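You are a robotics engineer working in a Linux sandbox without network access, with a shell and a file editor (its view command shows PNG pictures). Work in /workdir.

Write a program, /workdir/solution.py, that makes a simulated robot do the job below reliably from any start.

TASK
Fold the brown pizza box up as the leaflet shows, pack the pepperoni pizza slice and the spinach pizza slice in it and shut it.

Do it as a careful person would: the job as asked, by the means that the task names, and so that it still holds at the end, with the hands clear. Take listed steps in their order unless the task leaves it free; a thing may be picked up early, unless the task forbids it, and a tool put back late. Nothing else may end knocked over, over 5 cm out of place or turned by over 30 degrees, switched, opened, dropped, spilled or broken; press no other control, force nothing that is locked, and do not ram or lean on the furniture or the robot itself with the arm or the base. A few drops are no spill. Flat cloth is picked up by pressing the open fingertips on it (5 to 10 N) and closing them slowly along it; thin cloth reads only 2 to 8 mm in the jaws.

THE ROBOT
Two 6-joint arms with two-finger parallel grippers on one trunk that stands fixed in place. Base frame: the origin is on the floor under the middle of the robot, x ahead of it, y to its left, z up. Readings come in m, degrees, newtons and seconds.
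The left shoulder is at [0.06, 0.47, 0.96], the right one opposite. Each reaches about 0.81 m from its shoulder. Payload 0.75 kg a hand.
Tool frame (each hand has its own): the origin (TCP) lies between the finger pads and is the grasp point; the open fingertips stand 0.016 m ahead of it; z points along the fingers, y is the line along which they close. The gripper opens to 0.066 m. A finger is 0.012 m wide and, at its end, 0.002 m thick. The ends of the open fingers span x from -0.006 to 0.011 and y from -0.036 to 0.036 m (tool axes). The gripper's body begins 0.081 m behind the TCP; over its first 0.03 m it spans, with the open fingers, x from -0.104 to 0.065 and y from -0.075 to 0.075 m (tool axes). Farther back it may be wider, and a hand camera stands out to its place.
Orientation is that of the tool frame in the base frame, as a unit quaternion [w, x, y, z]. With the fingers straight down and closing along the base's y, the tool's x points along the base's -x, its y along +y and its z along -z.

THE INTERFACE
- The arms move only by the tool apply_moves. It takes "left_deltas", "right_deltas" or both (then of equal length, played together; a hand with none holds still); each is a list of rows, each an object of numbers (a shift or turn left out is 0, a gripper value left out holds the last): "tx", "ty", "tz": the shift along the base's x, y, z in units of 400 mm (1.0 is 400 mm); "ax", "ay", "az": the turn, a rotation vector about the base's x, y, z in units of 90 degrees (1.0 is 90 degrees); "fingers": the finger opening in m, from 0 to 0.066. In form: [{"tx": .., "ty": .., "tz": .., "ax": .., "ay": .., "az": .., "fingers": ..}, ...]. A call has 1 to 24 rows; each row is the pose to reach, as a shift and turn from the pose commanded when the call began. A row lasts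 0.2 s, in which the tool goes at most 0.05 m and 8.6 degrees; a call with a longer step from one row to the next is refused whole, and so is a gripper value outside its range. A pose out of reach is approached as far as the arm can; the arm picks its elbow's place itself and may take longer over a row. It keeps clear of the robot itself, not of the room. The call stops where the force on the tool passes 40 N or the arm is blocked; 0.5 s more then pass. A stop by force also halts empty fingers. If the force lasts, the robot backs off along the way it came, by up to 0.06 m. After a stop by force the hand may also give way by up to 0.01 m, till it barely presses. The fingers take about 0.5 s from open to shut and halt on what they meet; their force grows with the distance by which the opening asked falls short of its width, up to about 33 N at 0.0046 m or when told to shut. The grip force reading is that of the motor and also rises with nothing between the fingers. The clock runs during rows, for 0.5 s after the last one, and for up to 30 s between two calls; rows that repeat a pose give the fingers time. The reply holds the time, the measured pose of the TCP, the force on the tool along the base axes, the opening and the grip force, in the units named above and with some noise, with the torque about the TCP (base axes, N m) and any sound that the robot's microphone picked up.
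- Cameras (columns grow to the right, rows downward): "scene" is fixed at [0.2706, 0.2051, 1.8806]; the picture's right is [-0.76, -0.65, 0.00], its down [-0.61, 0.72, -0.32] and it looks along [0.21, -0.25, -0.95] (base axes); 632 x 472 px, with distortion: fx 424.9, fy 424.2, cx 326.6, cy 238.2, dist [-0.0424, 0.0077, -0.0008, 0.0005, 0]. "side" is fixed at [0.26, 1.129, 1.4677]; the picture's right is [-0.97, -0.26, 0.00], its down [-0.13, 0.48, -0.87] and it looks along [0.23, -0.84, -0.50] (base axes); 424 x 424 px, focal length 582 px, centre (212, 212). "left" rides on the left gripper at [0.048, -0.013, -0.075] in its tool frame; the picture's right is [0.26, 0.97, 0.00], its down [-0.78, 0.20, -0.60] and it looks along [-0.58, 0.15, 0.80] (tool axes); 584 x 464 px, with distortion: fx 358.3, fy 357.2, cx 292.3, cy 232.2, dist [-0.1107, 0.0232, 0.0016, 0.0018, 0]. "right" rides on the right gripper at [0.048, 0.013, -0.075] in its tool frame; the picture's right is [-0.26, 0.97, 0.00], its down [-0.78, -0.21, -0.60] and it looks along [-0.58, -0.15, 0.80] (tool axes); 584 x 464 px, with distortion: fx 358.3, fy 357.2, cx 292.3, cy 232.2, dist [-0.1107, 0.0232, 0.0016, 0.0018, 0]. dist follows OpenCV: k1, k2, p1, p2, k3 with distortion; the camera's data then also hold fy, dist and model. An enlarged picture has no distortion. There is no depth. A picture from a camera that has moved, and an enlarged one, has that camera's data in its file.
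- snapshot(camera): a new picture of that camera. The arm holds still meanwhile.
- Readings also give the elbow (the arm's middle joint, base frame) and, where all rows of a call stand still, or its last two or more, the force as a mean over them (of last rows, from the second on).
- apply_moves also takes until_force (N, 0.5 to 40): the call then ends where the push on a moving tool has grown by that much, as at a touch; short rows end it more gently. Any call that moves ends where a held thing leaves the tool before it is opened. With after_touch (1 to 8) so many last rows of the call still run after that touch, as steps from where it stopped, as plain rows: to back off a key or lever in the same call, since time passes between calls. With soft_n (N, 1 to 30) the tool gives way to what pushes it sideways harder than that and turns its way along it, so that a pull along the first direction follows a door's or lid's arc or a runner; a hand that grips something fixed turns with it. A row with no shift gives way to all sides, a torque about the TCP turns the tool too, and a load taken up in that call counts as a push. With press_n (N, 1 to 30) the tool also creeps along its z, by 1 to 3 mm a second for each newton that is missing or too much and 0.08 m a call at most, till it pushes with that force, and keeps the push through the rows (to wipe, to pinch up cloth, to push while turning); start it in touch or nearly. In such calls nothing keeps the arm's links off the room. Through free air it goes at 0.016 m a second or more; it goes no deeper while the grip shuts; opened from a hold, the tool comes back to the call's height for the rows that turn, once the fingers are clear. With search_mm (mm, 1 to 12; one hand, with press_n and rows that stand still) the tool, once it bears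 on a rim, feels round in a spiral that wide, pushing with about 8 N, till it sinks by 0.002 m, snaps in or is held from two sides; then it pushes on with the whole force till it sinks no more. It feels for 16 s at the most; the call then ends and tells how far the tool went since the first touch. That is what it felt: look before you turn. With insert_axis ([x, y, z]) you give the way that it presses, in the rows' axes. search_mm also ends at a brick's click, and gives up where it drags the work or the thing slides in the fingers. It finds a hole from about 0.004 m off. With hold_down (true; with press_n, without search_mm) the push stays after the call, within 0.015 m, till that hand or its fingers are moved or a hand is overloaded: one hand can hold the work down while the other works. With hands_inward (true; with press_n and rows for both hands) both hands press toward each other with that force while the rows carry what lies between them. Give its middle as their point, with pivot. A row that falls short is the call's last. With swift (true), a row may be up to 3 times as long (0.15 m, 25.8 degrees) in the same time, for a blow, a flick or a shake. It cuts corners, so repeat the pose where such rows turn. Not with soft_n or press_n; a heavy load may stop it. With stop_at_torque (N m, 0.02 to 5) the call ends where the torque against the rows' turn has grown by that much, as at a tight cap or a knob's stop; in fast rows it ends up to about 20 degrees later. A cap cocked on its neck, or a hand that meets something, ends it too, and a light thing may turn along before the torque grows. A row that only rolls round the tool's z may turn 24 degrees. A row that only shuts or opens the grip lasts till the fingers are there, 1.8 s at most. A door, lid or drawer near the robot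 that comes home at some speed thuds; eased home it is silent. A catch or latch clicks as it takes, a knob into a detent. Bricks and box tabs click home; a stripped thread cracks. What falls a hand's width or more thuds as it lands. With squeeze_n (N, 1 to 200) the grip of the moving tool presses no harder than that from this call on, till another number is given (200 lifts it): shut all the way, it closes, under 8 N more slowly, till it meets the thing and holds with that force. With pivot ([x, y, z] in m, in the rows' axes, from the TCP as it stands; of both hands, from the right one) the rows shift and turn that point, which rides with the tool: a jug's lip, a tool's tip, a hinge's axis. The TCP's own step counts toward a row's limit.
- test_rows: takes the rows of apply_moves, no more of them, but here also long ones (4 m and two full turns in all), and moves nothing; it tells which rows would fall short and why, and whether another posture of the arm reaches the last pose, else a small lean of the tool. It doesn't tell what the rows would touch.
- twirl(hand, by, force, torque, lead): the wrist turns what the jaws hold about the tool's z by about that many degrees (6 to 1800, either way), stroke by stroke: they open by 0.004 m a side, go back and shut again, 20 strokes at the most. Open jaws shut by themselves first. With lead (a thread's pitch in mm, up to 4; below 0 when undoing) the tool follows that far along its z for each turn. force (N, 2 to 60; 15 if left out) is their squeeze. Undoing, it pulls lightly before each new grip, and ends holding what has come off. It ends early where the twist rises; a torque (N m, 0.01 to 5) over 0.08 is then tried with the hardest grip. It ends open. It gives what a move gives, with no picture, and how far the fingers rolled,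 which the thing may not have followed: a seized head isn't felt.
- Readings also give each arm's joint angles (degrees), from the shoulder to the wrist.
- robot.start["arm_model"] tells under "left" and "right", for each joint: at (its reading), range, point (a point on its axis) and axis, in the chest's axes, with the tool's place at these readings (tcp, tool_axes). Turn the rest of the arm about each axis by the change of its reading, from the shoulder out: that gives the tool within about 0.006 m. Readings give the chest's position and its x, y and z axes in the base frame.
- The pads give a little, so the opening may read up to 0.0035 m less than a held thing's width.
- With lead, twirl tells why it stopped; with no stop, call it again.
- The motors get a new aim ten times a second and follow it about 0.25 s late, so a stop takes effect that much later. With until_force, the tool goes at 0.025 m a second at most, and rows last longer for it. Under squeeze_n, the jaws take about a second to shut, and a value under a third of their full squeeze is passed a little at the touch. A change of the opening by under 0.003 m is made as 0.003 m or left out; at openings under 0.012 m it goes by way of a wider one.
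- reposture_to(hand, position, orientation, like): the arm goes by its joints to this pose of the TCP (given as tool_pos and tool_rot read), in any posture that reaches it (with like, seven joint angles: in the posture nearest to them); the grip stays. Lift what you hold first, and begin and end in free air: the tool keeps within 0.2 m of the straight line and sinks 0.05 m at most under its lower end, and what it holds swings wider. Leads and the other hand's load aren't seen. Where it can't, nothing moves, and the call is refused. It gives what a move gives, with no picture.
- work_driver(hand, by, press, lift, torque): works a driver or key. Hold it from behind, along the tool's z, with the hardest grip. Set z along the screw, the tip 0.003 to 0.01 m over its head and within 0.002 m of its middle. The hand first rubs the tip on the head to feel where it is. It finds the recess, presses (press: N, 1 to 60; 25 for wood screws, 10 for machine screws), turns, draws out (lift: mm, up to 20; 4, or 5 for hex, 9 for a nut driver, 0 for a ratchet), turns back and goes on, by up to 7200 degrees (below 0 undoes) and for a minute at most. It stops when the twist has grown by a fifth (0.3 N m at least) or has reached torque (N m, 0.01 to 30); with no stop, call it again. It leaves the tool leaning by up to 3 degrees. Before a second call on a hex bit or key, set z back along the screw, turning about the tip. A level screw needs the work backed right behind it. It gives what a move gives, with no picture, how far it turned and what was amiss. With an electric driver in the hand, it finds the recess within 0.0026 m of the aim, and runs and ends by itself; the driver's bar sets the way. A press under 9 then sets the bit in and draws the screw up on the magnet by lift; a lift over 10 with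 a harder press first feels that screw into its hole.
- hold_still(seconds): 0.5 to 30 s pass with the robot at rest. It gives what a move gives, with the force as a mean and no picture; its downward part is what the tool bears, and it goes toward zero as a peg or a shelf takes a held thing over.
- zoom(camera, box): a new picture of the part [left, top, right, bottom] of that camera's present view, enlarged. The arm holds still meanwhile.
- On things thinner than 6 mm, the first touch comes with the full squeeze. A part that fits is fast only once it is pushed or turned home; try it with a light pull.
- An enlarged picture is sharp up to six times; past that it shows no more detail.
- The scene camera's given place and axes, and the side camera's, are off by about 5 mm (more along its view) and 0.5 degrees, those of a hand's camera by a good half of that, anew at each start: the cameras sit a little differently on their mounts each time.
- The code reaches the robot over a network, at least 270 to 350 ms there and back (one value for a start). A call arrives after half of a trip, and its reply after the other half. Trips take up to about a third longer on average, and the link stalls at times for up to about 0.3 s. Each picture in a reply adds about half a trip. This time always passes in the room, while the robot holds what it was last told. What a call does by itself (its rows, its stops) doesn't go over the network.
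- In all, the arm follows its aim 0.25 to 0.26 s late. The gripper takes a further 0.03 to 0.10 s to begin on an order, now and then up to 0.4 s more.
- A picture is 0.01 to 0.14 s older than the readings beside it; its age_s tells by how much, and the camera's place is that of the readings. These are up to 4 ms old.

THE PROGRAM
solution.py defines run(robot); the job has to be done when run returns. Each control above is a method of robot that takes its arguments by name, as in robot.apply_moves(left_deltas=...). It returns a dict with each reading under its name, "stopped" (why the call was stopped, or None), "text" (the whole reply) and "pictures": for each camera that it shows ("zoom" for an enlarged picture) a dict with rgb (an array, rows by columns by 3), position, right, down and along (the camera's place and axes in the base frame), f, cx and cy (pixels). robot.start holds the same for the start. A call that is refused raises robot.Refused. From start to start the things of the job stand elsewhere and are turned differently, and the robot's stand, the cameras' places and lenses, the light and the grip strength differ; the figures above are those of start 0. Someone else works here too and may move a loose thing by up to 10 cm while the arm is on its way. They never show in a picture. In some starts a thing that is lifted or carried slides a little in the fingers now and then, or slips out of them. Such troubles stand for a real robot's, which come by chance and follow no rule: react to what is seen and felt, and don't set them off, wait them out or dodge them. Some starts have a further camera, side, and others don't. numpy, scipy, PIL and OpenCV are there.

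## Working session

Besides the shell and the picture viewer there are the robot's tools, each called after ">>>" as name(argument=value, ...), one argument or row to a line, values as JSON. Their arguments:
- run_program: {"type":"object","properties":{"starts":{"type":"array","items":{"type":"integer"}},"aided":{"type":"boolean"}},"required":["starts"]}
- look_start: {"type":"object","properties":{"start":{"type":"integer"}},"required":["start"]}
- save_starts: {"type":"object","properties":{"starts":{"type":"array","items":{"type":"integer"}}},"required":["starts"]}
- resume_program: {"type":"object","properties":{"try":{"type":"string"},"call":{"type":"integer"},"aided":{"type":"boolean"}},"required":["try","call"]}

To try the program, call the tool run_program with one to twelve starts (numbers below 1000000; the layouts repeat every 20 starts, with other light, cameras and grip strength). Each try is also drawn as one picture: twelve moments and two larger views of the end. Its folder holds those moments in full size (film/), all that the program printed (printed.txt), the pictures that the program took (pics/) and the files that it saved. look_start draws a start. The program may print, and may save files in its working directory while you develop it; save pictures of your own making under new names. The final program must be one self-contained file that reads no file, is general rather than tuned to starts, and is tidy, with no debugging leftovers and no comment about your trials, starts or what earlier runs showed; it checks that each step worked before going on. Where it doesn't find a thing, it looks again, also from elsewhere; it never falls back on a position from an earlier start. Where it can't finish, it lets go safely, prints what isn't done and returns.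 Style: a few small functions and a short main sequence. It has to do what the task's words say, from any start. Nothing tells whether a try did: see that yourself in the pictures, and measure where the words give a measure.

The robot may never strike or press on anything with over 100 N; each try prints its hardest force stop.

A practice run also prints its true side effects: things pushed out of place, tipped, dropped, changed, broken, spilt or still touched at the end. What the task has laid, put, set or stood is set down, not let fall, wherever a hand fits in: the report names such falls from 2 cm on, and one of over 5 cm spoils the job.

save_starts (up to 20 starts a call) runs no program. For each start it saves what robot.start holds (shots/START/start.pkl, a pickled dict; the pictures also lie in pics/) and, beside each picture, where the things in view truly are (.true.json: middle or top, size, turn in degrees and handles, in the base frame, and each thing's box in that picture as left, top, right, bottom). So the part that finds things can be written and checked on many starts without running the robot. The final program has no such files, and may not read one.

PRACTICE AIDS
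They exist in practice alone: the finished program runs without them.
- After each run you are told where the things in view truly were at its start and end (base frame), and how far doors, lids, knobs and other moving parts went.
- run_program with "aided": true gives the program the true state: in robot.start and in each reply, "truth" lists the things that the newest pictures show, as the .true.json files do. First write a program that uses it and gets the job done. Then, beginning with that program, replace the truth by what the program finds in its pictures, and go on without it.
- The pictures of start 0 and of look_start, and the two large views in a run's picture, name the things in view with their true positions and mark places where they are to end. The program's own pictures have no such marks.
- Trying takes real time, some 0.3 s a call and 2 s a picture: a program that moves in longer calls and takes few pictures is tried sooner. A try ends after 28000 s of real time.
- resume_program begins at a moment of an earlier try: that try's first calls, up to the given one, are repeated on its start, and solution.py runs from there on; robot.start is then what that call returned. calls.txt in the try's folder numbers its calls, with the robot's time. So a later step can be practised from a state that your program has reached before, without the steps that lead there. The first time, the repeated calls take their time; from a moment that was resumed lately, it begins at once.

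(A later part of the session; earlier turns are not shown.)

```bash
cd /workdir && ls && wc -l src/*.py && cat src/a_arm.py src/b_box.py
```

```text
__pycache__
dev
pics
runs
shots
solution.py
src
start0
  321 src/a_arm.py
  114 src/b_box.py
  185 src/c_sight.py
  115 src/d_job.py
  274 src/e_fold.py
  131 src/f_shut.py
   29 src/g_main.py
 1169 total
"""Folds the pizza box, packs the two slices in it and shuts it."""
import re
from dataclasses import dataclass, field, replace

import cv2
import numpy as np
from scipy.ndimage import gaussian_filter, map_coordinates
from scipy.optimize import least_squares
from scipy.spatial.transform import Rotation

TABLE = .74                        # height of the table top
TIP = .016                         # the fingertips stand this far ahead of the TCP
OPEN = .066
SET = 4                            # seconds that a crease needs to set
UP = np.array([0., 0, 1])
SIDES = {'left': 1, 'right': -1}
FLIPS = 1, -1                      # a hand can do most things either way round


class Failed(Exception):
    """A step that did not work."""


# ---------------------------------------------------------------- geometry (metres and degrees)

def vec(*values):
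    return np.array(values, float)


def turn(rotation_vector):
    return cv2.Rodrigues(np.radians(np.array(rotation_vector, float)))[0]


def turn_z(angle):
    return turn([0, 0, angle])


def angle_of(R):
    return np.degrees(Rotation.from_matrix(R).as_rotvec())


def frame(z, y):
    """The tool's axes, from the way that the fingers point and the line along which they close."""
    z = z / np.linalg.norm(z)
    y = y - z * (y @ z)
    y = y / np.linalg.norm(y)
    return np.c_[np.cross(y, z), y, z]


def slanted(bearing, steep, roll=0):
    """Fingers that point down toward a bearing; unrolled, they are side by side."""
    return turn_z(bearing) @ turn([0, 90 + steep, 0]) @ turn_z(roll)


@dataclass(frozen=True)
class Pose:
    """An aim for a hand: the TCP, the tool's axes, the opening (None keeps it) and the force to lean on with."""
    p: np.ndarray
    R: np.ndarray
    fingers: float = None
    push: np.ndarray = field(default_factory=lambda: np.zeros(3))

    def but(self, **changes):
        return replace(self, **changes)

    def away(self, up=0., back=0.):
        return Pose(self.p + up * UP - back * self.R[:, 2], self.R, self.fingers)

    def toward(self, other, share):
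        return Pose(self.p + share * (other.p - self.p), turn(share * angle_of(other.R @ self.R.T)) @ self.R,
                    other.fingers, self.push + share * (other.push - self.push))

    def steps_to(self, other, step, degrees):
        return int(np.ceil(max(np.linalg.norm(other.p - self.p) / step, np.linalg.norm(other.push - self.push) / 3,
                               np.linalg.norm(angle_of(other.R @ self.R.T)) / degrees, .01)))


def tips_at(point, R, fingers=None, side=0):
    """The pose that has the tip of one finger (side -1 or 1), or the middle between the tips, at a point."""
    return Pose(point - R @ vec(0, side * (fingers or 0) / 2, TIP), R, fingers)


# ---------------------------------------------------------------- the arms

JOINTS = [0, 1, 3, 4, 5, 6]
STIFFNESS = vec(72, 220, 170, 60, 65, 12)      # N m per radian
SAG = vec(0, 2.3, 1.7, 2, 1, 0)                # degrees for each metre of the hand's lever
LAG = vec([.12, .15, .35, .2, .22, .15], [0, 1.4, .35, .5, .6, 0])    # friction: degrees, and more by the lever
# How far off the readings may be: joints (degrees), shoulder (mm, degrees), camera mount (mm, degrees).
FLAWS = vec(1.2, .8, .8, 2.5, 2.5, 2.5, 12, 12, 4, .5, .5, 3, 3, 3, .4, .4, .4)
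HULL = vec(*[(x, y, z) for z in (-.081, -.111) for x, w in ((.02, .075), (-.02, .075), (-.104, .025)) for y in (w, -w)],
           (.062, 0, -.065), (.035, 0, -.2), (-.035, 0, -.2), (0, .035, -.2), (0, -.035, -.2))
TRUNK = vec([-1, -1, 0], [.184, 1, .839])
WRISTS = [(0, bend, roll) for bend in (50, -50) for roll in (100, -100)] + \
         [(twist, bend, 0) for bend in (50, -50) for twist in (90, -90)]


class Arm:
    """One arm: where its hand truly is, and what to tell the soft joints so that it comes to a pose."""

    def __init__(self, name, start):
        model = start['arm_model'][name]
        self.name, self.flaws = name, np.zeros(len(FLAWS))
        self.axis, self.point, self.zero, self.range = (vec(*model[key])[JOINTS] for key in ('axis', 'point', 'at', 'range'))
        self.axis /= np.linalg.norm(self.axis, axis=1)[:, None]
        self.point += start['chest position']
        self.tool = vec(*model['tcp']) + start['chest position'], Rotation.from_matrix(vec(*model['tool_axes']).T).as_matrix()
        self.read(start)
        self.sent = self.reading
        self.restart(self.width)

    def read(self, reply):
        position, rotation, joints, self.width = (reply[f'{self.name}_{key}'] for key in (
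            'tool_pos', 'tool_rot', 'joint angles', 'gripper_width'))
        self.joints = vec(*joints)[JOINTS]
        self.reading = Pose(vec(*position), Rotation.from_quat(np.roll(rotation, -1)).as_matrix())

    def restart(self, fingers):
        """Takes the present pose for the aim."""
        self.aim, self.q, self.drift = self.pose.but(fingers=fingers), self.joints.copy(), np.zeros(6)

    @property
    def pose(self):
        p, R, _ = self.true(self.joints)
        return Pose(p + self.reading.p - self.chain(self.joints)[0], R)

    def chain(self, q):
        """The TCP, the tool's axes and their change per degree of each joint, as the robot reckons them."""
        R, t, axes, points = np.eye(3), np.zeros(3), [], []
        for axis, point, angle in zip(self.axis, self.point, q - self.zero):
            axes.append(R @ axis)
            points.append(R @ point + t)
            Q = turn(axis * angle)
            t, R = t + R @ (point - Q @ point), R @ Q
        p = R @ self.tool[0] + t
        return p, R @ self.tool[1], np.c_[np.radians(np.cross(axes, p - points)), axes].T

    def true(self, q):
        p, R, J = self.chain(q + self.flaws[:6])
        Q, shoulder = turn([*self.flaws[9:11], 0]), self.point[1]
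        return shoulder + Q @ (p - shoulder) + self.flaws[6:9] / 1000, Q @ R, J

    def solve(self, pose, q):
        """The joint angles near q for a pose, or None where it is out of reach."""
        weight, (low, high) = vec(1, 1, 1, .003, .003, .003), self.range.T
        for _ in range(30):
            p, R, J = self.true(q)
            miss, J = np.r_[pose.p - p, angle_of(pose.R @ R.T)] * weight, J * weight[:, None]
            if np.linalg.norm(miss) < 1e-4:
                break
            step = np.linalg.solve(J.T @ J + 2e-8 * np.eye(6), J.T @ miss)
            q = np.clip(q + step * min(1, 20 / abs(step).max()), low, high)
        return q if np.linalg.norm(miss) < .001 else None

    def command(self, pose):
        """The pose to send, allowing for the joints' offsets, sag and friction and for the push that is wanted."""
        q = self.solve(pose, self.q)
        if q is None:
            raise Failed(f'the {self.name} hand does not reach {pose.p.round(2)}')
        self.drift, self.q = np.clip(self.drift + (q - self.q) / .15, -1, 1), q
        J = np.degrees(self.chain(q)[2][:3])
        lead = SAG * J[2] + (LAG[0] + LAG[1] * abs(J[2])) * self.drift + np.degrees(J.T @ pose.push / STIFFNESS)
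        return Pose(*self.chain(np.clip(q + lead, *self.range.T))[:2], pose.fingers)

    def shortfall(self):
        """The force that would take the hand the rest of the way to its aim."""
        J = np.degrees(self.chain(self.q)[2][:3])
        return np.linalg.solve(J / STIFFNESS @ J.T, self.aim.p - self.pose.p)

    def posture(self, path, obstacles):
        """How well the arm can follow a path, and the joint angles to begin it with (None if it cannot)."""
        poses, best = path[:1], (-np.inf, None)
        for a, b in zip(path, path[1:]):
            n = a.steps_to(b, .04, 8)
            poses += [a.toward(b, (i + 1) / n) for i in range(n)]
        body = np.vstack([pose.p + HULL @ pose.R.T for pose in poses])
        if any(((body > low) & (body < high)).all(1).any() for low, high in obstacles):
            return best
        wrist = poses[0].p - .2 * poses[0].R[:, 2] - self.point[1]
        swing = np.degrees(np.arctan2(wrist[1], wrist[0]) - np.arctan2(-self.axis[1, 0], self.axis[1, 1]))
        for seed in WRISTS:
            track = [np.r_[self.zero[0] + swing * self.axis[0, 2], 30, 80, seed]]
            for pose in poses:
                track.append(self.solve(pose, track[-1]))
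                if track[-1] is None:
                    break
            else:
                track = vec(*track[1:])
                room = np.minimum(track - self.range[:, 0], self.range[:, 1] - track).min(0) / [10, 3, 3, 12, 6, 12]
                calm = 25 / (1 + abs(np.diff(track, axis=0, prepend=track[:1])).max())
                score = min(room.min(), calm, 2) - abs(track[0] - self.q).sum() / 2000
                best = max(best, (score, track[0]), key=lambda option: option[0])
        return best

    def row(self, pose):
        values = np.r_[(pose.p - self.sent.p) / .4, angle_of(pose.R @ self.sent.R.T) / 90]
        row = dict(zip(('tx', 'ty', 'tz', 'ax', 'ay', 'az'), values.tolist()))
        return row if pose.fingers is None else row | {'fingers': float(np.clip(pose.fingers, 0, OPEN))}


class Body:
    """The link to the robot, and what its two hands have in common."""

    def __init__(self, robot):
        self.robot, self.heard = robot, ''
        self.hands = Hand('left', self), Hand('right', self)
        self.obstacles = [TRUNK]

    def ask(self, control, **arguments):
        try:
            return getattr(self.robot, control)(**arguments)
        except self.robot.Refused as refusal:
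            raise Failed(f'the robot refused {control}: {refusal}')

    def call(self, control, sent, **arguments):
        """Runs a control that leaves the hands with these commands, unless it is stopped; tells why it was."""
        reply = self.ask(control, **arguments)
        for hand in self.hands:
            hand.read(reply)
            hand.sent = hand.reading if reply['stopped'] else sent.get(hand, hand.sent)
        self.heard += ' '.join(re.findall('heard:.*', reply['text']))
        return reply['stopped']

    def move(self, paths, step=.03, degrees=6, wait=0., squeeze=None):
        """Moves hands together through their lists of poses, and waits at the end for some seconds."""
        rows = []
        for aims in zip(*paths.values()):
            legs = [(hand, hand.aim, aim) for hand, aim in zip(paths, aims)]
            n = max(old.steps_to(new, step, degrees) for _, old, new in legs)
            rows += [{hand: hand.command(old.toward(new, (i + 1) / n)) for hand, old, new in legs} for i in range(n)]
            for hand, old, new in legs:
                hand.aim = new.but(fingers=old.fingers) if new.fingers is None else new
        self.play(rows + rows[-1:] * round(wait / .2), {'squeeze_n': squeeze} if squeeze else {})

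    def follow(self, paths, force):
        """Keeps hands to their paths against a load, leaning on it as hard as is needed, up to this force."""
        pushes = {hand: hand.aim.push for hand in paths}
        for aims in zip(*paths.values()):
            for _ in range(3):
                self.move({hand: [aim.but(push=pushes[hand])] for hand, aim in zip(paths, aims)}, step=.005)
                for hand in paths:
                    push = pushes[hand] + .7 * hand.shortfall()
                    pushes[hand] = push * force / max(force, np.linalg.norm(push))
                if all(np.linalg.norm(hand.aim.p - hand.pose.p) < .003 for hand in paths):
                    break

    def play(self, rows, options):
        """Sends rows of poses. Card that slides in the fingers stops a call and slackens both arms: then it goes on."""
        idle, slides = {}, 0
        while rows:
            last, part = {hand: hand.sent for hand in rows[0] | idle}, []
            while rows and len(part) < 24:
                row = idle | rows[0]
                n = max(last[hand].steps_to(row[hand], .047, 8.2) for hand in row)
                last = {hand: last[hand].toward(row[hand], 1 / n) for hand in row}
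                part.append(last)
                rows = rows[n == 1:]
            commands = {hand: hand.sent.but(fingers=None) for hand in self.hands} | last
            deltas = {f'{hand.name}_deltas': [hand.row(row[hand]) for row in part] for hand in last}
            stop = self.call('apply_moves', commands, **deltas, **options)
            if stop and ('held thing' not in stop or slides > 8):
                raise Failed(f'a move was stopped: {stop}')
            if stop:
                idle, slides, rows = commands, slides + 1, part[int(re.search(r'\d+', stop)[0]) - 1:] + rows


class Hand(Arm):
    """Moves one arm along paths of true poses."""

    def __init__(self, name, body):
        super().__init__(name, body.robot.start)
        self.body, self.free_air = body, TABLE + .15

    def move(self, path, **how):
        self.body.move({self: path if isinstance(path, list) else [path]}, **how)

    def grip(self, width, squeeze=None, wait=.8):
        """Sets the fingers where the hand is, and gives the opening that they come to."""
        self.move(self.aim.but(fingers=width), squeeze=squeeze, wait=wait)
        return self.width

    def pinch(self, squeeze):
        if not .001 < self.grip(0, squeeze, wait=1.2) < .015:
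            raise Failed(f'the {self.name} hand missed the card')

    def release(self, width):
        self.grip(width, wait=.4)
        self.move(self.aim.away(back=.06), step=.025)

    def lift(self):
        self.move([self.aim.away(), self.aim.away(.08)], step=.025)

    def aloft(self, pose):
        return pose.away(max(0, self.free_air - pose.p[2]))

    def rise(self):
        """Goes straight up toward free air, as far as the arm reaches."""
        for up in np.arange(self.free_air - self.aim.p[2], .005, -.02):
            if self.solve(self.aim.away(up), self.q) is not None:
                return self.move(self.aim.away(up))

    def begin(self, ways):
        """Of several ways to do a thing, each a list of paths, takes the one that suits the arm and goes above its start."""
        postures = [self.posture(sum(way, [self.aloft(way[0][0])]), self.body.obstacles) for way in ways]
        (_, q), way = max(zip(postures, ways), key=lambda option: option[0][0])
        if q is None:
            raise Failed(f'the {self.name} hand has no way to {way[0][0].p.round(2)}')
        self.rise()
        p, R, _ = self.chain(q)
        stop = self.body.call('reposture_to', {self: Pose(p, R)}, hand=self.name, position=p.tolist(), like=np.insert(q, 2, 0).tolist(),
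                              orientation=np.roll(Rotation.from_matrix(R).as_quat(), 1).tolist())
        if stop:
            raise Failed(f'the {self.name} arm was stopped on its way: {stop}')
        self.aim, self.q, self.drift = self.aloft(way[0][0]).but(fingers=self.aim.fingers), q, np.sign(q - self.q)
        return way

    def park(self):
        """Takes the hand out of the scene camera's view of the work."""
        spot = Pose(vec(.28, .64 * SIDES[self.name], 1.03), slanted(0, 90))
        if np.linalg.norm(self.aim.p - spot.p) > .08:
            self.begin([[[spot]]])


# ---------------------------------------------------------------- the things

def mirrored(half):
    return half + [(-x, y) for x, y in half[::-1]]


def blank_panels():
    """The blank in mm, from the middle of its base, y toward the front wall: parent, hinge (point, axis), outline."""
    panels = {
        'base': (None, None, mirrored([(91.5, -96.7), (91.5, 96.5)])),
        'front wall': ('base', (0, 96.5, 1, 0), mirrored([(92.9, 96.5), (92.9, 144.6)])),
        'wall top': ('front wall', (0, 144.6, 1, 0), mirrored([(88.5, 144.6), (88.5, 151.4)])),
        'inner wall': ('wall top', (0, 151.4, 1, 0), mirrored([(88.5, 151.4), (85.1, 196.7)])),
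        'back wall': ('base', (0, -96.7, -1, 0), mirrored([(91.5, -144.8), (91.5, -96.7)])),
        'lid': ('back wall', (0, -144.8, -1, 0), mirrored([(87.3, -327.5), (87.3, -144.8)])),
        'flap': ('lid', (0, -327.5, -1, 0), mirrored([(69.8, -367.3), (81.6, -327.5)])),
    }
    for side, k in SIDES.items():
        for name, parent, (x, y, ax, ay), corners in (
                ('side', 'base', (91.5, 0, 0, -1), [(91.5, -93.4), (139.6, -93.4), (139.6, 93.4), (91.5, 93.4)]),
                ('front ear', f'{side} side', (0, 93.4, 1, 0),
                 [(95.1, 93.4), (137.4, 93.4), (137.4, 132.6), (127.4, 152.3), (95.1, 152.3)]),
                ('back ear', f'{side} side', (0, -93.4, -1, 0),
                 [(95.1, -148.7), (127.2, -148.7), (137.3, -129.3), (137.3, -93.4), (95.1, -93.4)]),
                ('wing', 'lid', (87.3, 0, 0, -1),
                 [(87.3, -321.7), (126.6, -305.7), (126.6, -195.5), (119, -180), (110.7, -167), (96.7, -154.4), (87.3, -151.5)]),
                ('tab', 'inner wall', (0, 0, 0, 0), [(67.7, 196.7), (65.3, 199.7), (35, 199.7), (32.7, 196.7)])):
            panels[f'{side} {name}'] = parent, (k * x, y, ax, k * ay), [(k * u, v) for u, v in corners]
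    return panels


PANELS = blank_panels()
CARD = 3                           # mm
SLABS = {name: vec(*[(x, y, z) for z in (CARD / 2, -CARD / 2) for x, y in panel[2]]) / 1000 for name, panel in PANELS.items()}
SLICE = vec(.1, .052, .022)
CHEESE = vec(*[(x, y, 0) for x, y in mirrored([(45.5, -21.5), (45.5, 21.5)])]) / 1000
BOARD = TABLE + .012


@dataclass(frozen=True)
class Thing:
    """Something that lies level: its middle and how it is turned."""
    x: float
    y: float
    yaw: float
    z: float = TABLE
    folds: dict = field(default_factory=dict)

    def at(self, x, y, yaw):
        return replace(self, x=x, y=y, yaw=yaw)

    def bent(self, folds):
        return replace(self, folds=self.folds | folds)

    def angle(self, panel):
        return self.folds.get(panel, 0.)

    def point(self, x=0., y=0., z=0.):
        """The place of a point that is given in mm in the thing's own axes."""
        return vec(self.x, self.y, self.z) + turn_z(self.yaw) @ vec(x, y, z) / 1000

    def off(self, other):
        """How far, at most, its main part lies from that of another."""
        return np.hypot(self.x - other.x, self.y - other.y) + .1 * np.radians(abs(self.yaw - other.yaw))


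class Slice(Thing):
    def solids(self):
        return [self.point(z=SLICE[2] * 1000) + CHEESE @ turn_z(self.yaw).T]

    @staticmethod
    def tint(r, g, b):
        """Higher on the cheese than on the rim of sauce round it."""
        return np.clip(np.log(g / r), -1.1, -.3)


class Box(Thing):
    def place(self, panel):
        """The turn and the shift that take a panel from its place in the flat blank to where it is."""
        parent, hinge, _ = PANELS[panel]
        if parent is None:
            return turn_z(self.yaw), self.point(z=CARD / 2)
        R, t = self.place(parent)
        Q, pivot = turn(vec(*hinge[2:], 0) * self.angle(panel)), vec(*hinge[:2], 0) / 1000
        return R @ Q, t + R @ (pivot - Q @ pivot)

    def on(self, panel, x, y, z=0.):
        """The place of a point of a panel, given in mm as in the flat blank."""
        R, t = self.place(panel)
        return t + R @ vec(x, y, z) / 1000

    def hold(self, panel, angle, xy, along, flip):
        """Fingers on the two faces of a panel that is folded this far; their tips are at xy and point along."""
        box = self.bent({panel: angle})
        R = box.place(panel)[0]
        return tips_at(box.on(panel, *xy), frame(R @ vec(*along, 0), flip * R[:, 2]))

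    def facing(self, bearing, steep, roll=0):
        return slanted(self.yaw + bearing, steep, roll)

    def swung(self, total):
        """The box with its lid brought round this far from lying flat; the back wall takes its share."""
        wall = min(89., .68 * total)
        return self.bent({'back wall': wall, 'lid': total - wall})

    def solids(self):
        return [t + SLABS[panel] @ R.T for panel in PANELS for R, t in [self.place(panel)]]

    @staticmethod
    def tint(r, g, b):
        """Higher on brown card than on the table and the floor."""
        return np.log(r * r / (g * b))
```

```bash
cd /workdir && cat src/c_sight.py src/d_job.py
```

```text
# ---------------------------------------------------------------- seeing

class View:
    """A picture without distortion, with the place of its camera."""

    def __init__(self, picture):
        self.R = Rotation.from_matrix(np.c_[picture['right'], picture['down'], picture['along']]).as_matrix()
        self.p, self.size = vec(*picture['position']), vec(*picture['rgb'].shape[1::-1])
        self.K = vec([picture['f'], 0, picture['cx'] - .5], [0, picture.get('fy', picture['f']), picture['cy'] - .5], [0, 0, 1])
        rgb = np.ascontiguousarray(picture['rgb'])
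        if picture.get('dist') is not None:
            rgb = cv2.undistort(rgb, self.K, vec(*picture['dist']))
        self.rgb = np.moveaxis(gaussian_filter(rgb + 8., (.7, .7, 0)), 2, 0)
        r, g, b = self.rgb
        self.green = np.log(g * g / (r * b))
        black = (self.rgb.max(0) < .4 * np.percentile(r, 90)) & (self.green < .17) & (r < 1.25 * b)
        self.robot = cv2.morphologyEx(black.astype('u1'), cv2.MORPH_OPEN, np.ones((5, 5)))

    def project(self, points):
        ahead = (points - self.p) @ self.R
        return ahead[..., :2] / np.maximum(ahead[..., 2:], .001) * np.diag(self.K)[:2] + self.K[:2, 2]

    def scale(self, points):
        """Pixels to a millimetre."""
        return self.K[0, 0] / 1000 / np.linalg.norm(points - self.p, axis=-1)

    def ground(self, pixel, height):
        ray = self.R @ np.linalg.solve(self.K, np.r_[pixel, 1])
        return self.p + ray * (height - self.p[2]) / ray[2]


def sample(image, pixels, outside=0.):
    return map_coordinates(image, [pixels[..., 1], pixels[..., 0]], output=float, order=1, cval=outside)


def outline(view, thing, gap=.004):
    """Points on a thing's silhouette, as weights on its corners, and the way out of it in the picture."""
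    solids = thing.solids()
    corners, ends = np.vstack(solids), np.cumsum([len(solid) for solid in solids])
    pixels, mask, weights, normals = view.project(corners), np.zeros_like(view.robot), [], []
    for own in np.split(np.arange(len(corners)), ends[:-1]):
        hull = own[cv2.convexHull(pixels[own].astype('f4'), returnPoints=False)[:, 0]]
        cv2.fillConvexPoly(mask, np.round(pixels[hull] * 16).astype('i4'), 1, shift=4)
        for a, b in zip(hull, np.roll(hull, -1)):
            n = int(np.linalg.norm(corners[b] - corners[a]) / gap)
            share, along = (np.arange(n) + .5) / max(n, 1), pixels[b] - pixels[a]
            weights.append(np.zeros((n, len(corners))))
            weights[-1][:, a], weights[-1][:, b] = 1 - share, share
            normals += [vec(along[1], -along[0]) / np.linalg.norm(along)] * n
    weights, normals = np.vstack(weights), vec(*normals)
    points = weights @ corners
    beyond = view.project(points) + normals * (1.5 + vec([0], [2], [4]) * view.scale(points))[..., None]
    free = (sample(mask, beyond, 1).max(0) < .5) & ((points - view.p) @ view.R[:, 2] > .05)
    return weights[free], normals[free]


def edges(view, thing, reach):
    """Seeks the thing's edges within some mm of its outline: weights, normals, pixels and the share that was found."""
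    weights, normals = outline(view, thing)
    points = weights @ np.vstack(thing.solids())
    offsets = np.linspace(-1, 1, 41)
    ways = normals * (reach * view.scale(points) + 1)[:, None]
    lines = view.project(points)[:, None] + offsets[:, None] * ways[:, None]
    tint, half = thing.tint(*view.rgb), 1.5 * normals[:, None]
    fall = sample(tint, lines - half) - sample(tint, lines + half)
    hidden = np.maximum(sample(view.robot, lines - 2 * half, 1), sample(view.robot, lines + 2 * half, 1)) > 0
    peak = (fall >= np.roll(fall, 1, 1)) & (fall >= np.roll(fall, -1, 1)) & (abs(offsets) < 1) & ~hidden
    score = np.minimum(fall, .4 + fall / 4) * peak * (1 - offsets ** 2 / 2)
    found, seen = score.max(1) > .07, ~hidden[:, 20]
    pixels = lines[np.arange(len(lines)), score.argmax(1)]
    return weights[found], normals[found], pixels[found], (found & seen).sum() / (seen.sum() + 5)


def misses(view, solids, found):
    """By how many mm the edges that were found lie off those of the solids."""
    weights, normals, pixels, _ = found
    points = weights @ np.vstack(solids)
    return ((view.project(points) - pixels) * normals).sum(1) / view.scale(points)


def middle_of(thing):
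    corners = np.vstack(thing.solids())
    return (corners.min(0) + corners.max(0)) / 2


def search(view, thing, reach, turns):
    """Shifts the thing by up to reach, and turns it, to where its outline fits the picture best."""
    middle = middle_of(thing)
    cell = max(1., (3 if isinstance(thing, Box) else 1) * view.scale(middle))
    n = int(reach * 1000 * view.scale(middle) / cell)
    shrink = lambda image: cv2.resize(image, None, fx=1 / cell, fy=1 / cell, interpolation=cv2.INTER_AREA)
    slope = np.dstack(np.gradient(gaussian_filter(shrink(thing.tint(*view.rgb)), 1))[::-1])
    slope *= (cv2.dilate(shrink(view.robot), np.ones((3, 3))) == 0)[..., None] / (.05 + np.linalg.norm(slope, axis=2, keepdims=True))
    slope, best = np.pad(slope, ((n + 2, n + 2), (n + 2, n + 2), (0, 0))), (-np.inf, thing)
    for angle in turns:
        x, y, _ = middle + turn_z(angle) @ (thing.point() - middle)
        turned = thing.at(x, y, thing.yaw + angle)
        weights, normals = outline(view, turned, .008)
        cells = (view.project(weights @ np.vstack(turned.solids())) / cell).astype(int) + 1
        fit = np.zeros((2 * n + 1, 2 * n + 1))
        for (u, v), normal in zip(cells + 1, normals):
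            fit -= slope[v:v + 2 * n + 1, u:u + 2 * n + 1] @ normal
        if fit.max() > best[0]:
            shift = (vec(*np.unravel_index(fit.argmax(), fit.shape))[::-1] - n) * cell
            dx, dy, _ = view.ground(view.project(middle) + shift, middle[2]) - middle
            best = fit.max(), turned.at(x + dx, y + dy, turned.yaw)
    return best[1]


def refine(view, thing, folds=(), reaches=(8, 5, 3, 2)):
    """Fits the thing's place, and these folds, to the edges; also gives the share of its outline that fits."""
    def varied(v):
        moved = thing.at(thing.x + v[0] / 1000, thing.y + v[1] / 1000, thing.yaw + v[2])
        return moved.bent({panel: thing.angle(panel) + change for panel, change in zip(folds, v[3:])})

    v = np.zeros(3 + len(folds))
    for reach in reaches:
        found = edges(view, varied(v), reach)
        v = least_squares(lambda v: np.r_[misses(view, varied(v).solids(), found), v / 20], v, loss='cauchy', f_scale=reach / 4).x
    return varied(v), found[3]


def scan(view, box, panel):
    """The box with one panel folded as far as fits the picture best; where nothing tells, as far as it was."""
    return max((box.bent({panel: angle}) for angle in np.r_[box.angle(panel), 0:96:3.]),
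               key=lambda bent: edges(view, bent, 3)[3] - abs(bent.angle(panel) - box.angle(panel)) / 3000)


def locate(view, thing, reach, folds=()):
    """The better of two fits: from where the thing should be, and from where a search within reach puts it."""
    turns = np.linspace(-250, 250, 1 + 2 * round(reach * 60)) * reach
    fits = []
    for start in thing, search(view, thing, reach, turns):
        for panel in folds:
            start = scan(view, refine(view, start, reaches=(6, 4))[0], panel)
        fits.append(refine(view, start, folds))
    return max(fits, key=lambda fit: fit[1])


def mounted(arm, view):
    """Ties a hand's picture to the arm's joint angles."""
    p, R, _ = arm.chain(arm.joints)
    view.mount = arm.joints, R.T @ (view.p - p), R.T @ view.R
    place_camera(arm, view)
    return view


def place_camera(arm, view):
    """Puts a hand's picture where the arm's flaws, as far as they are known, say that it was taken."""
    joints, offset, axes = view.mount
    p, R, _ = arm.true(joints)
    view.p, view.R = p + R @ (offset + arm.flaws[11:14] / 1000), R @ turn(arm.flaws[14:]) @ axes


def fit_flaws(arm, sights, reach):
    """Fits the arm's flaws to its pictures of the box; each sight is a picture, the box, and the box as it shows."""
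    matches = [(view, box.solids(), edges(view, shown, reach)) for view, box, shown in sights]

    def errors(flaws):
        arm.flaws = flaws
        for view, _, _ in matches:
            place_camera(arm, view)
        miss = np.concatenate([misses(*match) for match in matches]) / (reach / 4)
        return np.r_[np.arcsinh(miss) / 3, flaws / FLAWS]

    errors(least_squares(errors, arm.flaws, x_scale=FLAWS).x)
    return [found[3] for _, _, found in matches]


def fit_scene_camera(view, box):
    """The shift and the turn about the box that bring the scene camera to the right height and slant."""
    p, R, pivot, v = view.p, view.R, box.point(), np.zeros(6)

    def errors(v):
        Q = turn(v[3:])
        view.p, view.R = pivot + Q @ (p - pivot) + v[:3] / 1000, Q @ R
        return np.r_[np.arcsinh(misses(view, box.solids(), found) / (reach / 4)) / 3, v / [5, 5, 10, .5, .5, .5]]

    for reach in (6, 3, 2):
        found = edges(view, box, reach)
        v = least_squares(errors, v).x
        errors(v)
    return view.p, view.R @ R.T


class Job:
    """What the robot knows of the work, and how it looks at it."""

    def __init__(self, robot):
        self.body = Body(robot)
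        self.left, self.right = self.body.hands
        self.scene, self.scene_turn = View(robot.start['pictures']['scene']), np.eye(3)
        self.box = self.edge = None

    def overhead(self, point, size):
        """An enlarged picture of the scene camera, which shows this many metres round a point."""
        whole = self.scene.size
        half = whole * min(500 * size * self.scene.scale(point) / whole[1], .5)
        middle = np.clip(self.scene.project(point), half, whole - half)
        reply = self.body.ask('zoom', camera='scene', box=np.r_[middle - half, middle + half].astype(int).tolist())
        view = View(reply['pictures']['zoom'])
        view.p, view.R = self.scene.p, self.scene_turn @ view.R
        return view

    def look(self, *folds):
        """Finds where the box is now, and how far these panels are folded; if need be, with the hands out of the way."""
        for size, reach in ((.66, .04), (.9, .15), (1.2, .3)):
            box, share = locate(self.overhead(middle_of(self.box), size), self.box, reach, folds); seen(self, 'look', box, share, folds)
            if share > .55:
                self.box = box
                return box
            self.park()
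        raise Failed('the box is not to be seen')

    def check(self, folds):
        """Makes sure that the first of these panels has stayed folded about that far."""
        panel, before, self.box = next(iter(folds)), self.box, self.box.bent(folds)
        if self.look(panel).angle(panel) < folds[panel] - 20:
            self.box = self.box.bent({name: before.angle(name) for name in folds})
            raise Failed(f'the {panel} has not stayed folded')

    def confirm(self):
        """Makes sure, with a hand close by, that the box still lies where it was seen."""
        box, share = refine(self.overhead(middle_of(self.box), .66), self.box); seen(self, 'confirm', box, share, ())
        if share < .4 or box.off(self.box) > .007:
            raise Failed('the box has been moved')

    def park(self, but=None):
        for hand in self.body.hands:
            if hand is not but:
                hand.park()

    def through(self, hand):
        """A picture of a hand's camera."""
        return mounted(hand, View(self.body.ask('snapshot', camera=hand.name)['pictures'][hand.name]))


def vantages(job, hand, count):
    """Poses of many kinds from which the hand's camera sees a good part of the blank's outline."""
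    random, view, corners = np.random.default_rng(0), job.through(hand), np.vstack(job.box.solids())
    _, offset, axes = view.mount
    for _ in range(20000):
        place, attitude = np.split(random.uniform((.25, -.25, TABLE + .1, 0, 35, 0), (.6, .5, TABLE + .22, 360, 90, 360)), 2)
        pose = Pose(place, slanted(*attitude), OPEN)
        view.p, view.R, body = pose.p + pose.R @ offset, pose.R @ axes, pose.p + HULL @ pose.R.T
        u, v = view.project(corners).T / view.size[:, None]
        seen = (abs(u - .5) < .43) & (abs(v - .4) < .33) & (view.scale(corners) > .85)
        if count and seen.mean() > .35 and body[:, 2].min() > TABLE + .09 and body[:, 0].max() < .66 and \
                hand.posture([pose], job.body.obstacles)[0] > .9:
            count -= 1
            yield pose


def calibrate(job, hand):
    """Learns how far the arm's readings are off, from its camera's pictures of the flat blank."""
    job.park()
    box, views, hand.flaws = job.look(), [], 0 * FLAWS
    hand.restart(hand.aim.fingers)
    for pose in vantages(job, hand, 10):
        hand.begin([[[pose]]])
        hand.move(pose, wait=.4)
        views.append(job.through(hand))
    hand.park()
    job.confirm()
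    sights = []
    for view in sorted(views, key=lambda view: view.R[2, 2]):
        place_camera(hand, view)
        shown = refine(view, search(view, box, .06, range(-9, 10, 3)), reaches=(16, 12))[0] if len(sights) < 2 else box
        fit_flaws(hand, sights + [(view, box, shown)], 12)
        sights.append((view, box, box))
        for reach in (8, 4):
            fit_flaws(hand, sights, reach)
    shares = fit_flaws(hand, sights, 2)
    hand.restart(hand.aim.fingers); mark(job, f'{hand.name} {hand.flaws.round(1)} {vec(*shares).round(2)}')
    if np.median(shares) < .5:
        raise Failed(f'the pictures of the {hand.name} hand do not agree')


def survey(job):
    """Finds the blank, brings the scene camera and both arms to agree on it, and finds the table's near edge."""
    job.park()
    whole = job.overhead(vec(.5, 0, TABLE), 2)
    job.box = search(whole, Box(.5, .1, 0), .35, range(-60, 61, 4))
    view = job.overhead(middle_of(job.look()), .66)
    job.scene.p, change = fit_scene_camera(view, job.box)
    job.scene_turn = change @ job.scene_turn
    for hand in job.body.hands:
        attempt(job, calibrate, hand)
    shift = np.r_[(job.left.flaws + job.right.flaws)[6:8] / 2, 0]
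    job.scene.p, job.box = job.scene.p - shift / 1000, job.box.at(*(job.box.point() - shift / 1000)[:2], job.box.yaw)
    for hand in job.body.hands:
        hand.flaws[6:9] -= shift
        hand.restart(hand.aim.fingers)
    whole.p, whole.R = job.scene.p, change @ whole.R
    xs = np.arange(.2, .6, .001)
    top = sample(whole.green, whole.project(vec(*[[(x, y, TABLE) for y in np.arange(-.4, .55, .01)] for x in xs]))) > .25
    starts = cv2.erode(top.astype('u1'), np.ones((18, 1)), anchor=(0, 0))
    job.edge = np.percentile(xs[starts.argmax(0)][starts.any(0)], 25)
```

```bash
cd /workdir && cat src/e_fold.py
```

```text
# ---------------------------------------------------------------- holding and moving the card

def press(job, hand, point, bearing, steep, rolls, opening, force):
    """Holds the card down with the fingertips."""
    downs = [tips_at(job.box.point(*point), job.box.facing(bearing, steep, roll), opening) for roll in rolls]
    above, [down] = hand.begin([[[down.away(.07), down.away(.015)], [down]] for down in downs])
    hand.move(above)
    job.confirm()
    hand.move([down, down.but(push=-force * UP)], step=.008)


def hold_base(job):
    press(job, job.left, (0, -55, CARD), 90, 72, [180], .045, 9)


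def hold_ridge(job):
    press(job, job.right, (-15, 93, 51), -90, 60, [180], .06, 12)


def take(job, hand, ways, squeeze, aside=0):
    """Takes card between the fingers at the start of one of the ways, and gives that way."""
    def reach(grip):
        down = Pose(grip.p + aside, grip.R, .056)
        return [down.away(back=.06), down, grip]

    (near, *down), *way = hand.begin([[reach(way[0][0]), *way] for way in ways])
    hand.move(near)
    job.confirm()
    hand.move(down, step=.02)
    hand.pinch(squeeze)
    return way


def drag(job, to):
    """Slides the flat blank with the fingertips."""
    box, hand, push = job.box, job.left, -7 * UP

    def way(steep, roll):
        down, *on = [tips_at(place.point(0, 0, CARD), place.facing(-60, steep, roll), .06) for place in (box, box.at(box.x, to.y, box.yaw), to)]
        return [down.away(.07), down.away(.015)], [down, down.but(push=push)], [pose.but(push=push) for pose in on]

    above, down, along = hand.begin([way(steep, roll) for steep in (90, 80) for roll in (0, 180)])
    hand.move(above)
    job.confirm()
    hand.move(down, step=.008)
    hand.move(along, step=.012, degrees=3, wait=.4)
    hand.lift()
    job.box = to


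def slide(job, hand, wall, xy, along, places):
    """Slides the box through some places by a wall that stands up."""
    job.park(but=hand)
    stops = [(job.box, job.box.angle(wall))] + [(place, 92) for place in places]
    [path] = take(job, hand, [[[place.hold(wall, angle, xy, along, flip) for place, angle in stops]] for flip in FLIPS], 24)
    hand.move(path, step=.02, degrees=5, wait=.2)
    hand.release(.04)
    job.box = places[-1]


def turning(job, to):
    """The blank's places on its way round; its middle keeps near the table's edge, and so off the other things."""
    start, end = job.box.point(0, -85), to.point(0, -85)
    for share in np.linspace(0, 1, 15):
        yaw, middle = job.box.yaw + share * (to.yaw - job.box.yaw), start + share * (end - start)
        middle[0] += (job.edge + .03 - middle[0]) * min(1, 4 * share, 4 - 4 * share)
        yield job.box.at(*(middle + turn_z(yaw) @ vec(0, .085, 0))[:2], yaw)


def bring(job, x, y, yaw, slack=.012):
    """Slides the box to a place, x from the table's edge, by a wall if one is up yet."""
    for _ in range(4):
        box = job.look()
        to = box.at(job.edge + x, y, yaw)
        if abs(box.x - to.x) < slack and abs(box.y - y) < .015 and abs(box.yaw - yaw) < 4:
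            return
        if box.angle('front wall') > 80:
            slide(job, job.right, 'front wall', (0, 126), (0, -1), [to])
        elif box.angle('left side') > 60:
            slide(job, job.left, 'left side', (108, -20), (-1, 0), [to])
        elif box.angle('right side') > 60:
            slide(job, job.left, 'right side', (-108, -50), (1, 0), list(turning(job, to)) if abs(box.yaw - yaw) > 45 else [to])
        else:
            drag(job, to)
    raise Failed('the box does not slide to its place')


# ---------------------------------------------------------------- folding

SCOOP = [(0, 75, -70, 9, 66), (0, 75, -20, 9, 66), (0, 72, 4, 9, 66), (0, 65, 15, 9, 66), (0, 57, 24, 9, 66)]


def scoop(box, panel, edge, along, flip, stages):
    """The lower finger past a panel's edge; a stage is the fold, the fingers' slant, and their depth, gap and opening in mm."""
    return [tips_at(box.bent({panel: angle}).on(panel, *edge) + R @ vec(0, -flip * gap, depth) / 1000, R, opening / 1000, -flip)
            for angle, steep, depth, gap, opening in stages for R in [box.hold(panel, steep, edge, along, flip).R]]


def fold_side(job, side):
    """Scoops up a side that overhangs the table, then takes it higher up and bends it well over, so that it stays up."""
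    place, Y = ((.088, .236, 0), -40) if side == 'right' else ((.088, .19, -182), -10)
    bring(job, *place, slack=.006)
    box, hand, k, panel = job.box, job.left, SIDES[side], f'{side} side'

    def way(flip, slant):
        under = scoop(box, panel, (k * 139.6, Y), (-k, 0), flip, SCOOP + [(0, 45, 42, 8, 66)] + [
            (angle, 45, 42, 2, opening) for angle, opening in ((0, 46), (8, 36), (16, 26), (26, 15))])
        deep = [box.hold(panel, angle, (k * 97.5, Y), (-k, 0), flip).but(fingers=0) for angle in (*range(45, 116, 10), 90, 65)]
        high = [box.hold(panel, angle, (k * 116, Y), (-k, k * slant), flip) for angle in (65, 80, 95, 115, 135, 148)]
        return under[:2], under[2:6], under[6:] + deep[:1], deep, high, high[:0:-1]

    above, under, closing, deep, over, back = hand.begin([way(flip, slant) for flip in FLIPS for slant in (0, .3)])
    hand.move(above)
    job.confirm()
    hand.move(under, step=.012)
    hand.move(closing, step=.004, squeeze=24)
    hand.pinch(24); mark(job, 'scooped')
    hand.move(deep, degrees=5)
    hand.grip(.016, wait=.4)
    hand.move(over[0], step=.01, wait=.2)
    hand.pinch(200)
    hand.move(over, degrees=5, wait=SET); mark(job, 'bent')
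    hand.move(back, degrees=5)
    hand.release(.04)
    job.check({panel: 82})


def fold_ear(job, side, end):
    """Twists an ear well in, so that it springs back to square."""
    k, j, panel = SIDES[side], 1 if end == 'front' else -1, f'{side} {end} ear'
    bring(job, .04, .22, -180, slack=.02)
    press(job, job.right, (-70 if side == 'left' else 15, 185, CARD), -90, 50, (90, -90), 0., 5)
    box = job.box.bent({f'{side} side': 88})

    def way(flip):
        over = [box.hold(panel, angle, (k * 118, j * 130), (-k, 0), flip) for angle in np.linspace(box.angle(panel), 168, 16)]
        return over, over[:7:-1]

    over, back = take(job, job.left, [way(flip) for flip in FLIPS], 24, aside=turn_z(box.yaw) @ vec(k * .011, 0, 0))
    job.left.move(over, degrees=7.5, wait=SET); mark(job, 'bent')
    job.left.move(back)
    job.left.release(.02)
    job.right.lift()
    job.box = job.box.bent({panel: 92})


def crease_front(job):
    """Scoops up the front wall by the overhanging corner, and creases the wall top over its edge."""
    bring(job, .05, .08, -188)
    hold_base(job)
    box, hand = job.box, job.right

    def way(flip):
        def under(X, *stages):
            return scoop(box, 'front wall', (X, 197), (0, -1), flip, stages)

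        def corner(wall, top, opening=.013):
            R = box.hold('front wall', wall + 10 + .95 * top, (0, 0), (0, -1), flip).R
            return tips_at(box.bent({'front wall': wall}).on('front wall', 10, 139, CARD / 2), R, opening, flip)

        rising = under(55, *[(angle, 55, depth, 2, 66) for angle, depth in ((0, 30), (10, 34), (20, 40), (32, 44))]) + \
            under(30, (45, 60, 46, 2, 66)) + under(10, (60, 72, 50, 2, 66)) + [corner(78, 0, .02), corner(89, 0)]
        return (under(55, *SCOOP[:2]), under(55, *SCOOP[2:], (0, 55, 30, 8, 66)), rising, [corner(55, 0), corner(28, 10)],
                [corner(*stage) for stage in ((22, 30), (20, 50), (18, 72), (16, 92))], [corner(30, 70), corner(46, 48)])

    above, under, rising, lowering, creasing, back = hand.begin([way(flip) for flip in FLIPS])
    hand.move(above)
    hand.move(under, step=.012)
    hand.move(rising, step=.008, degrees=5, wait=SET); mark(job, 'risen')
    hand.move(lowering, step=.01, degrees=5)
    job.body.follow({hand: creasing}, 10)
    hand.move(hand.aim, wait=SET); mark(job, 'creased')
    hand.move(back, degrees=5)
    hand.release(.02)
    job.left.lift()
    job.park()
    job.check({'front wall': 33, 'wall top': 44})


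def roll_front(job):
    """Rolls the inner wall over the ears and down into the box with one finger, while the other backs the front wall."""
    bring(job, .05, .08, -188, slack=.02)
    hold_base(job)
    box, hand = job.box, job.right

    def way(flip):
        def on_inner(wall, top, inner, steep, clear, Y=186):
            now, R = box.bent({'front wall': wall, 'wall top': top, 'inner wall': inner}), box.facing(-90, steep, -90 * flip)
            tip = now.on('inner wall', -5, Y, -CARD / 2)
            opening = (now.on('wall top', -5, 144.6) - tip) @ R[:, 1] * flip + (CARD / 2 + clear) / 1000
            return tips_at(tip, R, np.clip(opening, 0, OPEN), -flip)

        first = tips_at(box.point(-5, 182, 42), box.facing(-90, 65, -90 * flip), OPEN, -flip)
        return ([first.away(.08), first],
                [on_inner(*stage, 65, 70, Y) for *stage, Y in ((40, 42, 2, 165), (55, 44, 2, 165), (72, 48, 3, 170), (86, 54, 4, 178))],
                [on_inner(*stage) for stage in ((89, 62, 8, 68, 40), (89, 70, 14, 70, 30), (89, 80, 15, 72, 25), (89, 85, 20, 75, 20),
                                                (89, 87, 30, 78, 15), (89, 89, 38, 80, 10), (89, 91, 48, 83, 6), (89, 93, 57, 87, 2))],
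                [tips_at(box.point(-5, 93, 17), box.facing(-90, 90, -90 * flip), 0.)])

    behind, rising, rolling, [astride] = hand.begin([way(flip) for flip in FLIPS])
    hand.move(behind)
    hand.move(rising, step=.005); mark(job, 'risen')
    job.body.follow({hand: rolling}, 14); mark(job, f'rolled {hand.aim.push.round(1)}')
    for up in (0, .002, .004):
        hand.move(astride.away(up), step=.002, squeeze=30, wait=1.2); mark(job, 'pinched')
        if hand.width < .011:
            break
    hand.move(astride.but(push=-17 * UP), squeeze=12, wait=1.2); mark(job, 'down')
    hand.move(astride.but(fingers=.03), wait=.6); mark(job, 'open')
    hand.release(.05)
    job.left.lift()
    job.left.park()
    job.check({'front wall': 90, 'wall top': 88, 'inner wall': 92, 'left side': 89, 'right side': 89})


def lock_front(job):
    """Presses the ridge of the front wall down, so that the tabs click into their slots."""
    job.look()
    press(job, job.right, (-10, 93, 53), -90, 90, (0, 180), .05, 8); mark(job, 'pressed')
    job.right.move(job.right.aim.but(push=-15 * UP), wait=1.2); mark(job, 'pressed')
    job.right.lift()
    if job.body.heard.count('click') < 2:
        raise Failed('the tabs have not clicked home')


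def raise_back(job):
    """Swings the back wall up, and the lid a little over, with a finger under the wing that overhangs the table."""
    bring(job, .05, .09, -180)
    hold_ridge(job)
    box, hand = job.box, job.left

    def way(flip):
        def under(total):
            steep = np.clip(total + 8, 55, 78)
            R, depth = box.facing(90, steep, -90 * flip), .03 * (total < steep)
            now = box.bent({'back wall': min(total, 89), 'lid': max(total - 89, 0)})
            return tips_at(now.on('lid', 109, -312 if depth else -283, -CARD / 2) + depth * R[:, 2], R, OPEN, flip)

        beside = under(0).but(p=under(0).p + turn_z(box.yaw) @ vec(0, -.015, -.003))
        return ([beside.away(back=.09), beside], [under(total) for total in range(0, 136, 15)],
                [under(total) for total in (115, 95, 75, 60)] + [under(60).away(back=.09)])

    beside, rising, back = hand.begin([way(flip) for flip in FLIPS])
    hand.move(beside, step=.02)
    hand.move(rising, step=.018, wait=SET); mark(job, 'up')
    hand.move(back, step=.025)
    job.left.free_air, job.right.free_air = TABLE + .26, TABLE + .19
    job.check({'back wall': 41, 'lid': 19})


def crease(job, panel, xy, directions, over):
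    """Takes a wing or the flap of the raised lid by its faces and bends it in."""
    box = job.look('back wall', 'lid')

    def way(along, flip):
        bending = [box.hold(panel, angle, xy, along, flip) for angle in np.linspace(box.angle(panel), over, 11)]
        return bending, bending[:5:-1]

    bending, back = take(job, job.left, [way(along, flip) for along in directions for flip in FLIPS], 200)
    job.left.move(bending, step=.02, wait=SET); mark(job, 'bent')
    job.left.move(back, step=.02)
    job.left.release(.02)
    job.box = box.bent({panel: .56 * over}); job.look('back wall', 'lid', panel)


def crease_lid(job):
    for side, k in SIDES.items():
        crease(job, f'{side} wing', (k * 107, -286), [(-k * .25, 1), (-k * .45, 1)], 115)
    crease(job, 'flap', (10, -339), [(-.3, 1), (-.5, 1), (-.7, 1)], 120)
    job.right.lift()
    job.left.park()
    job.look('back wall', 'lid')
```

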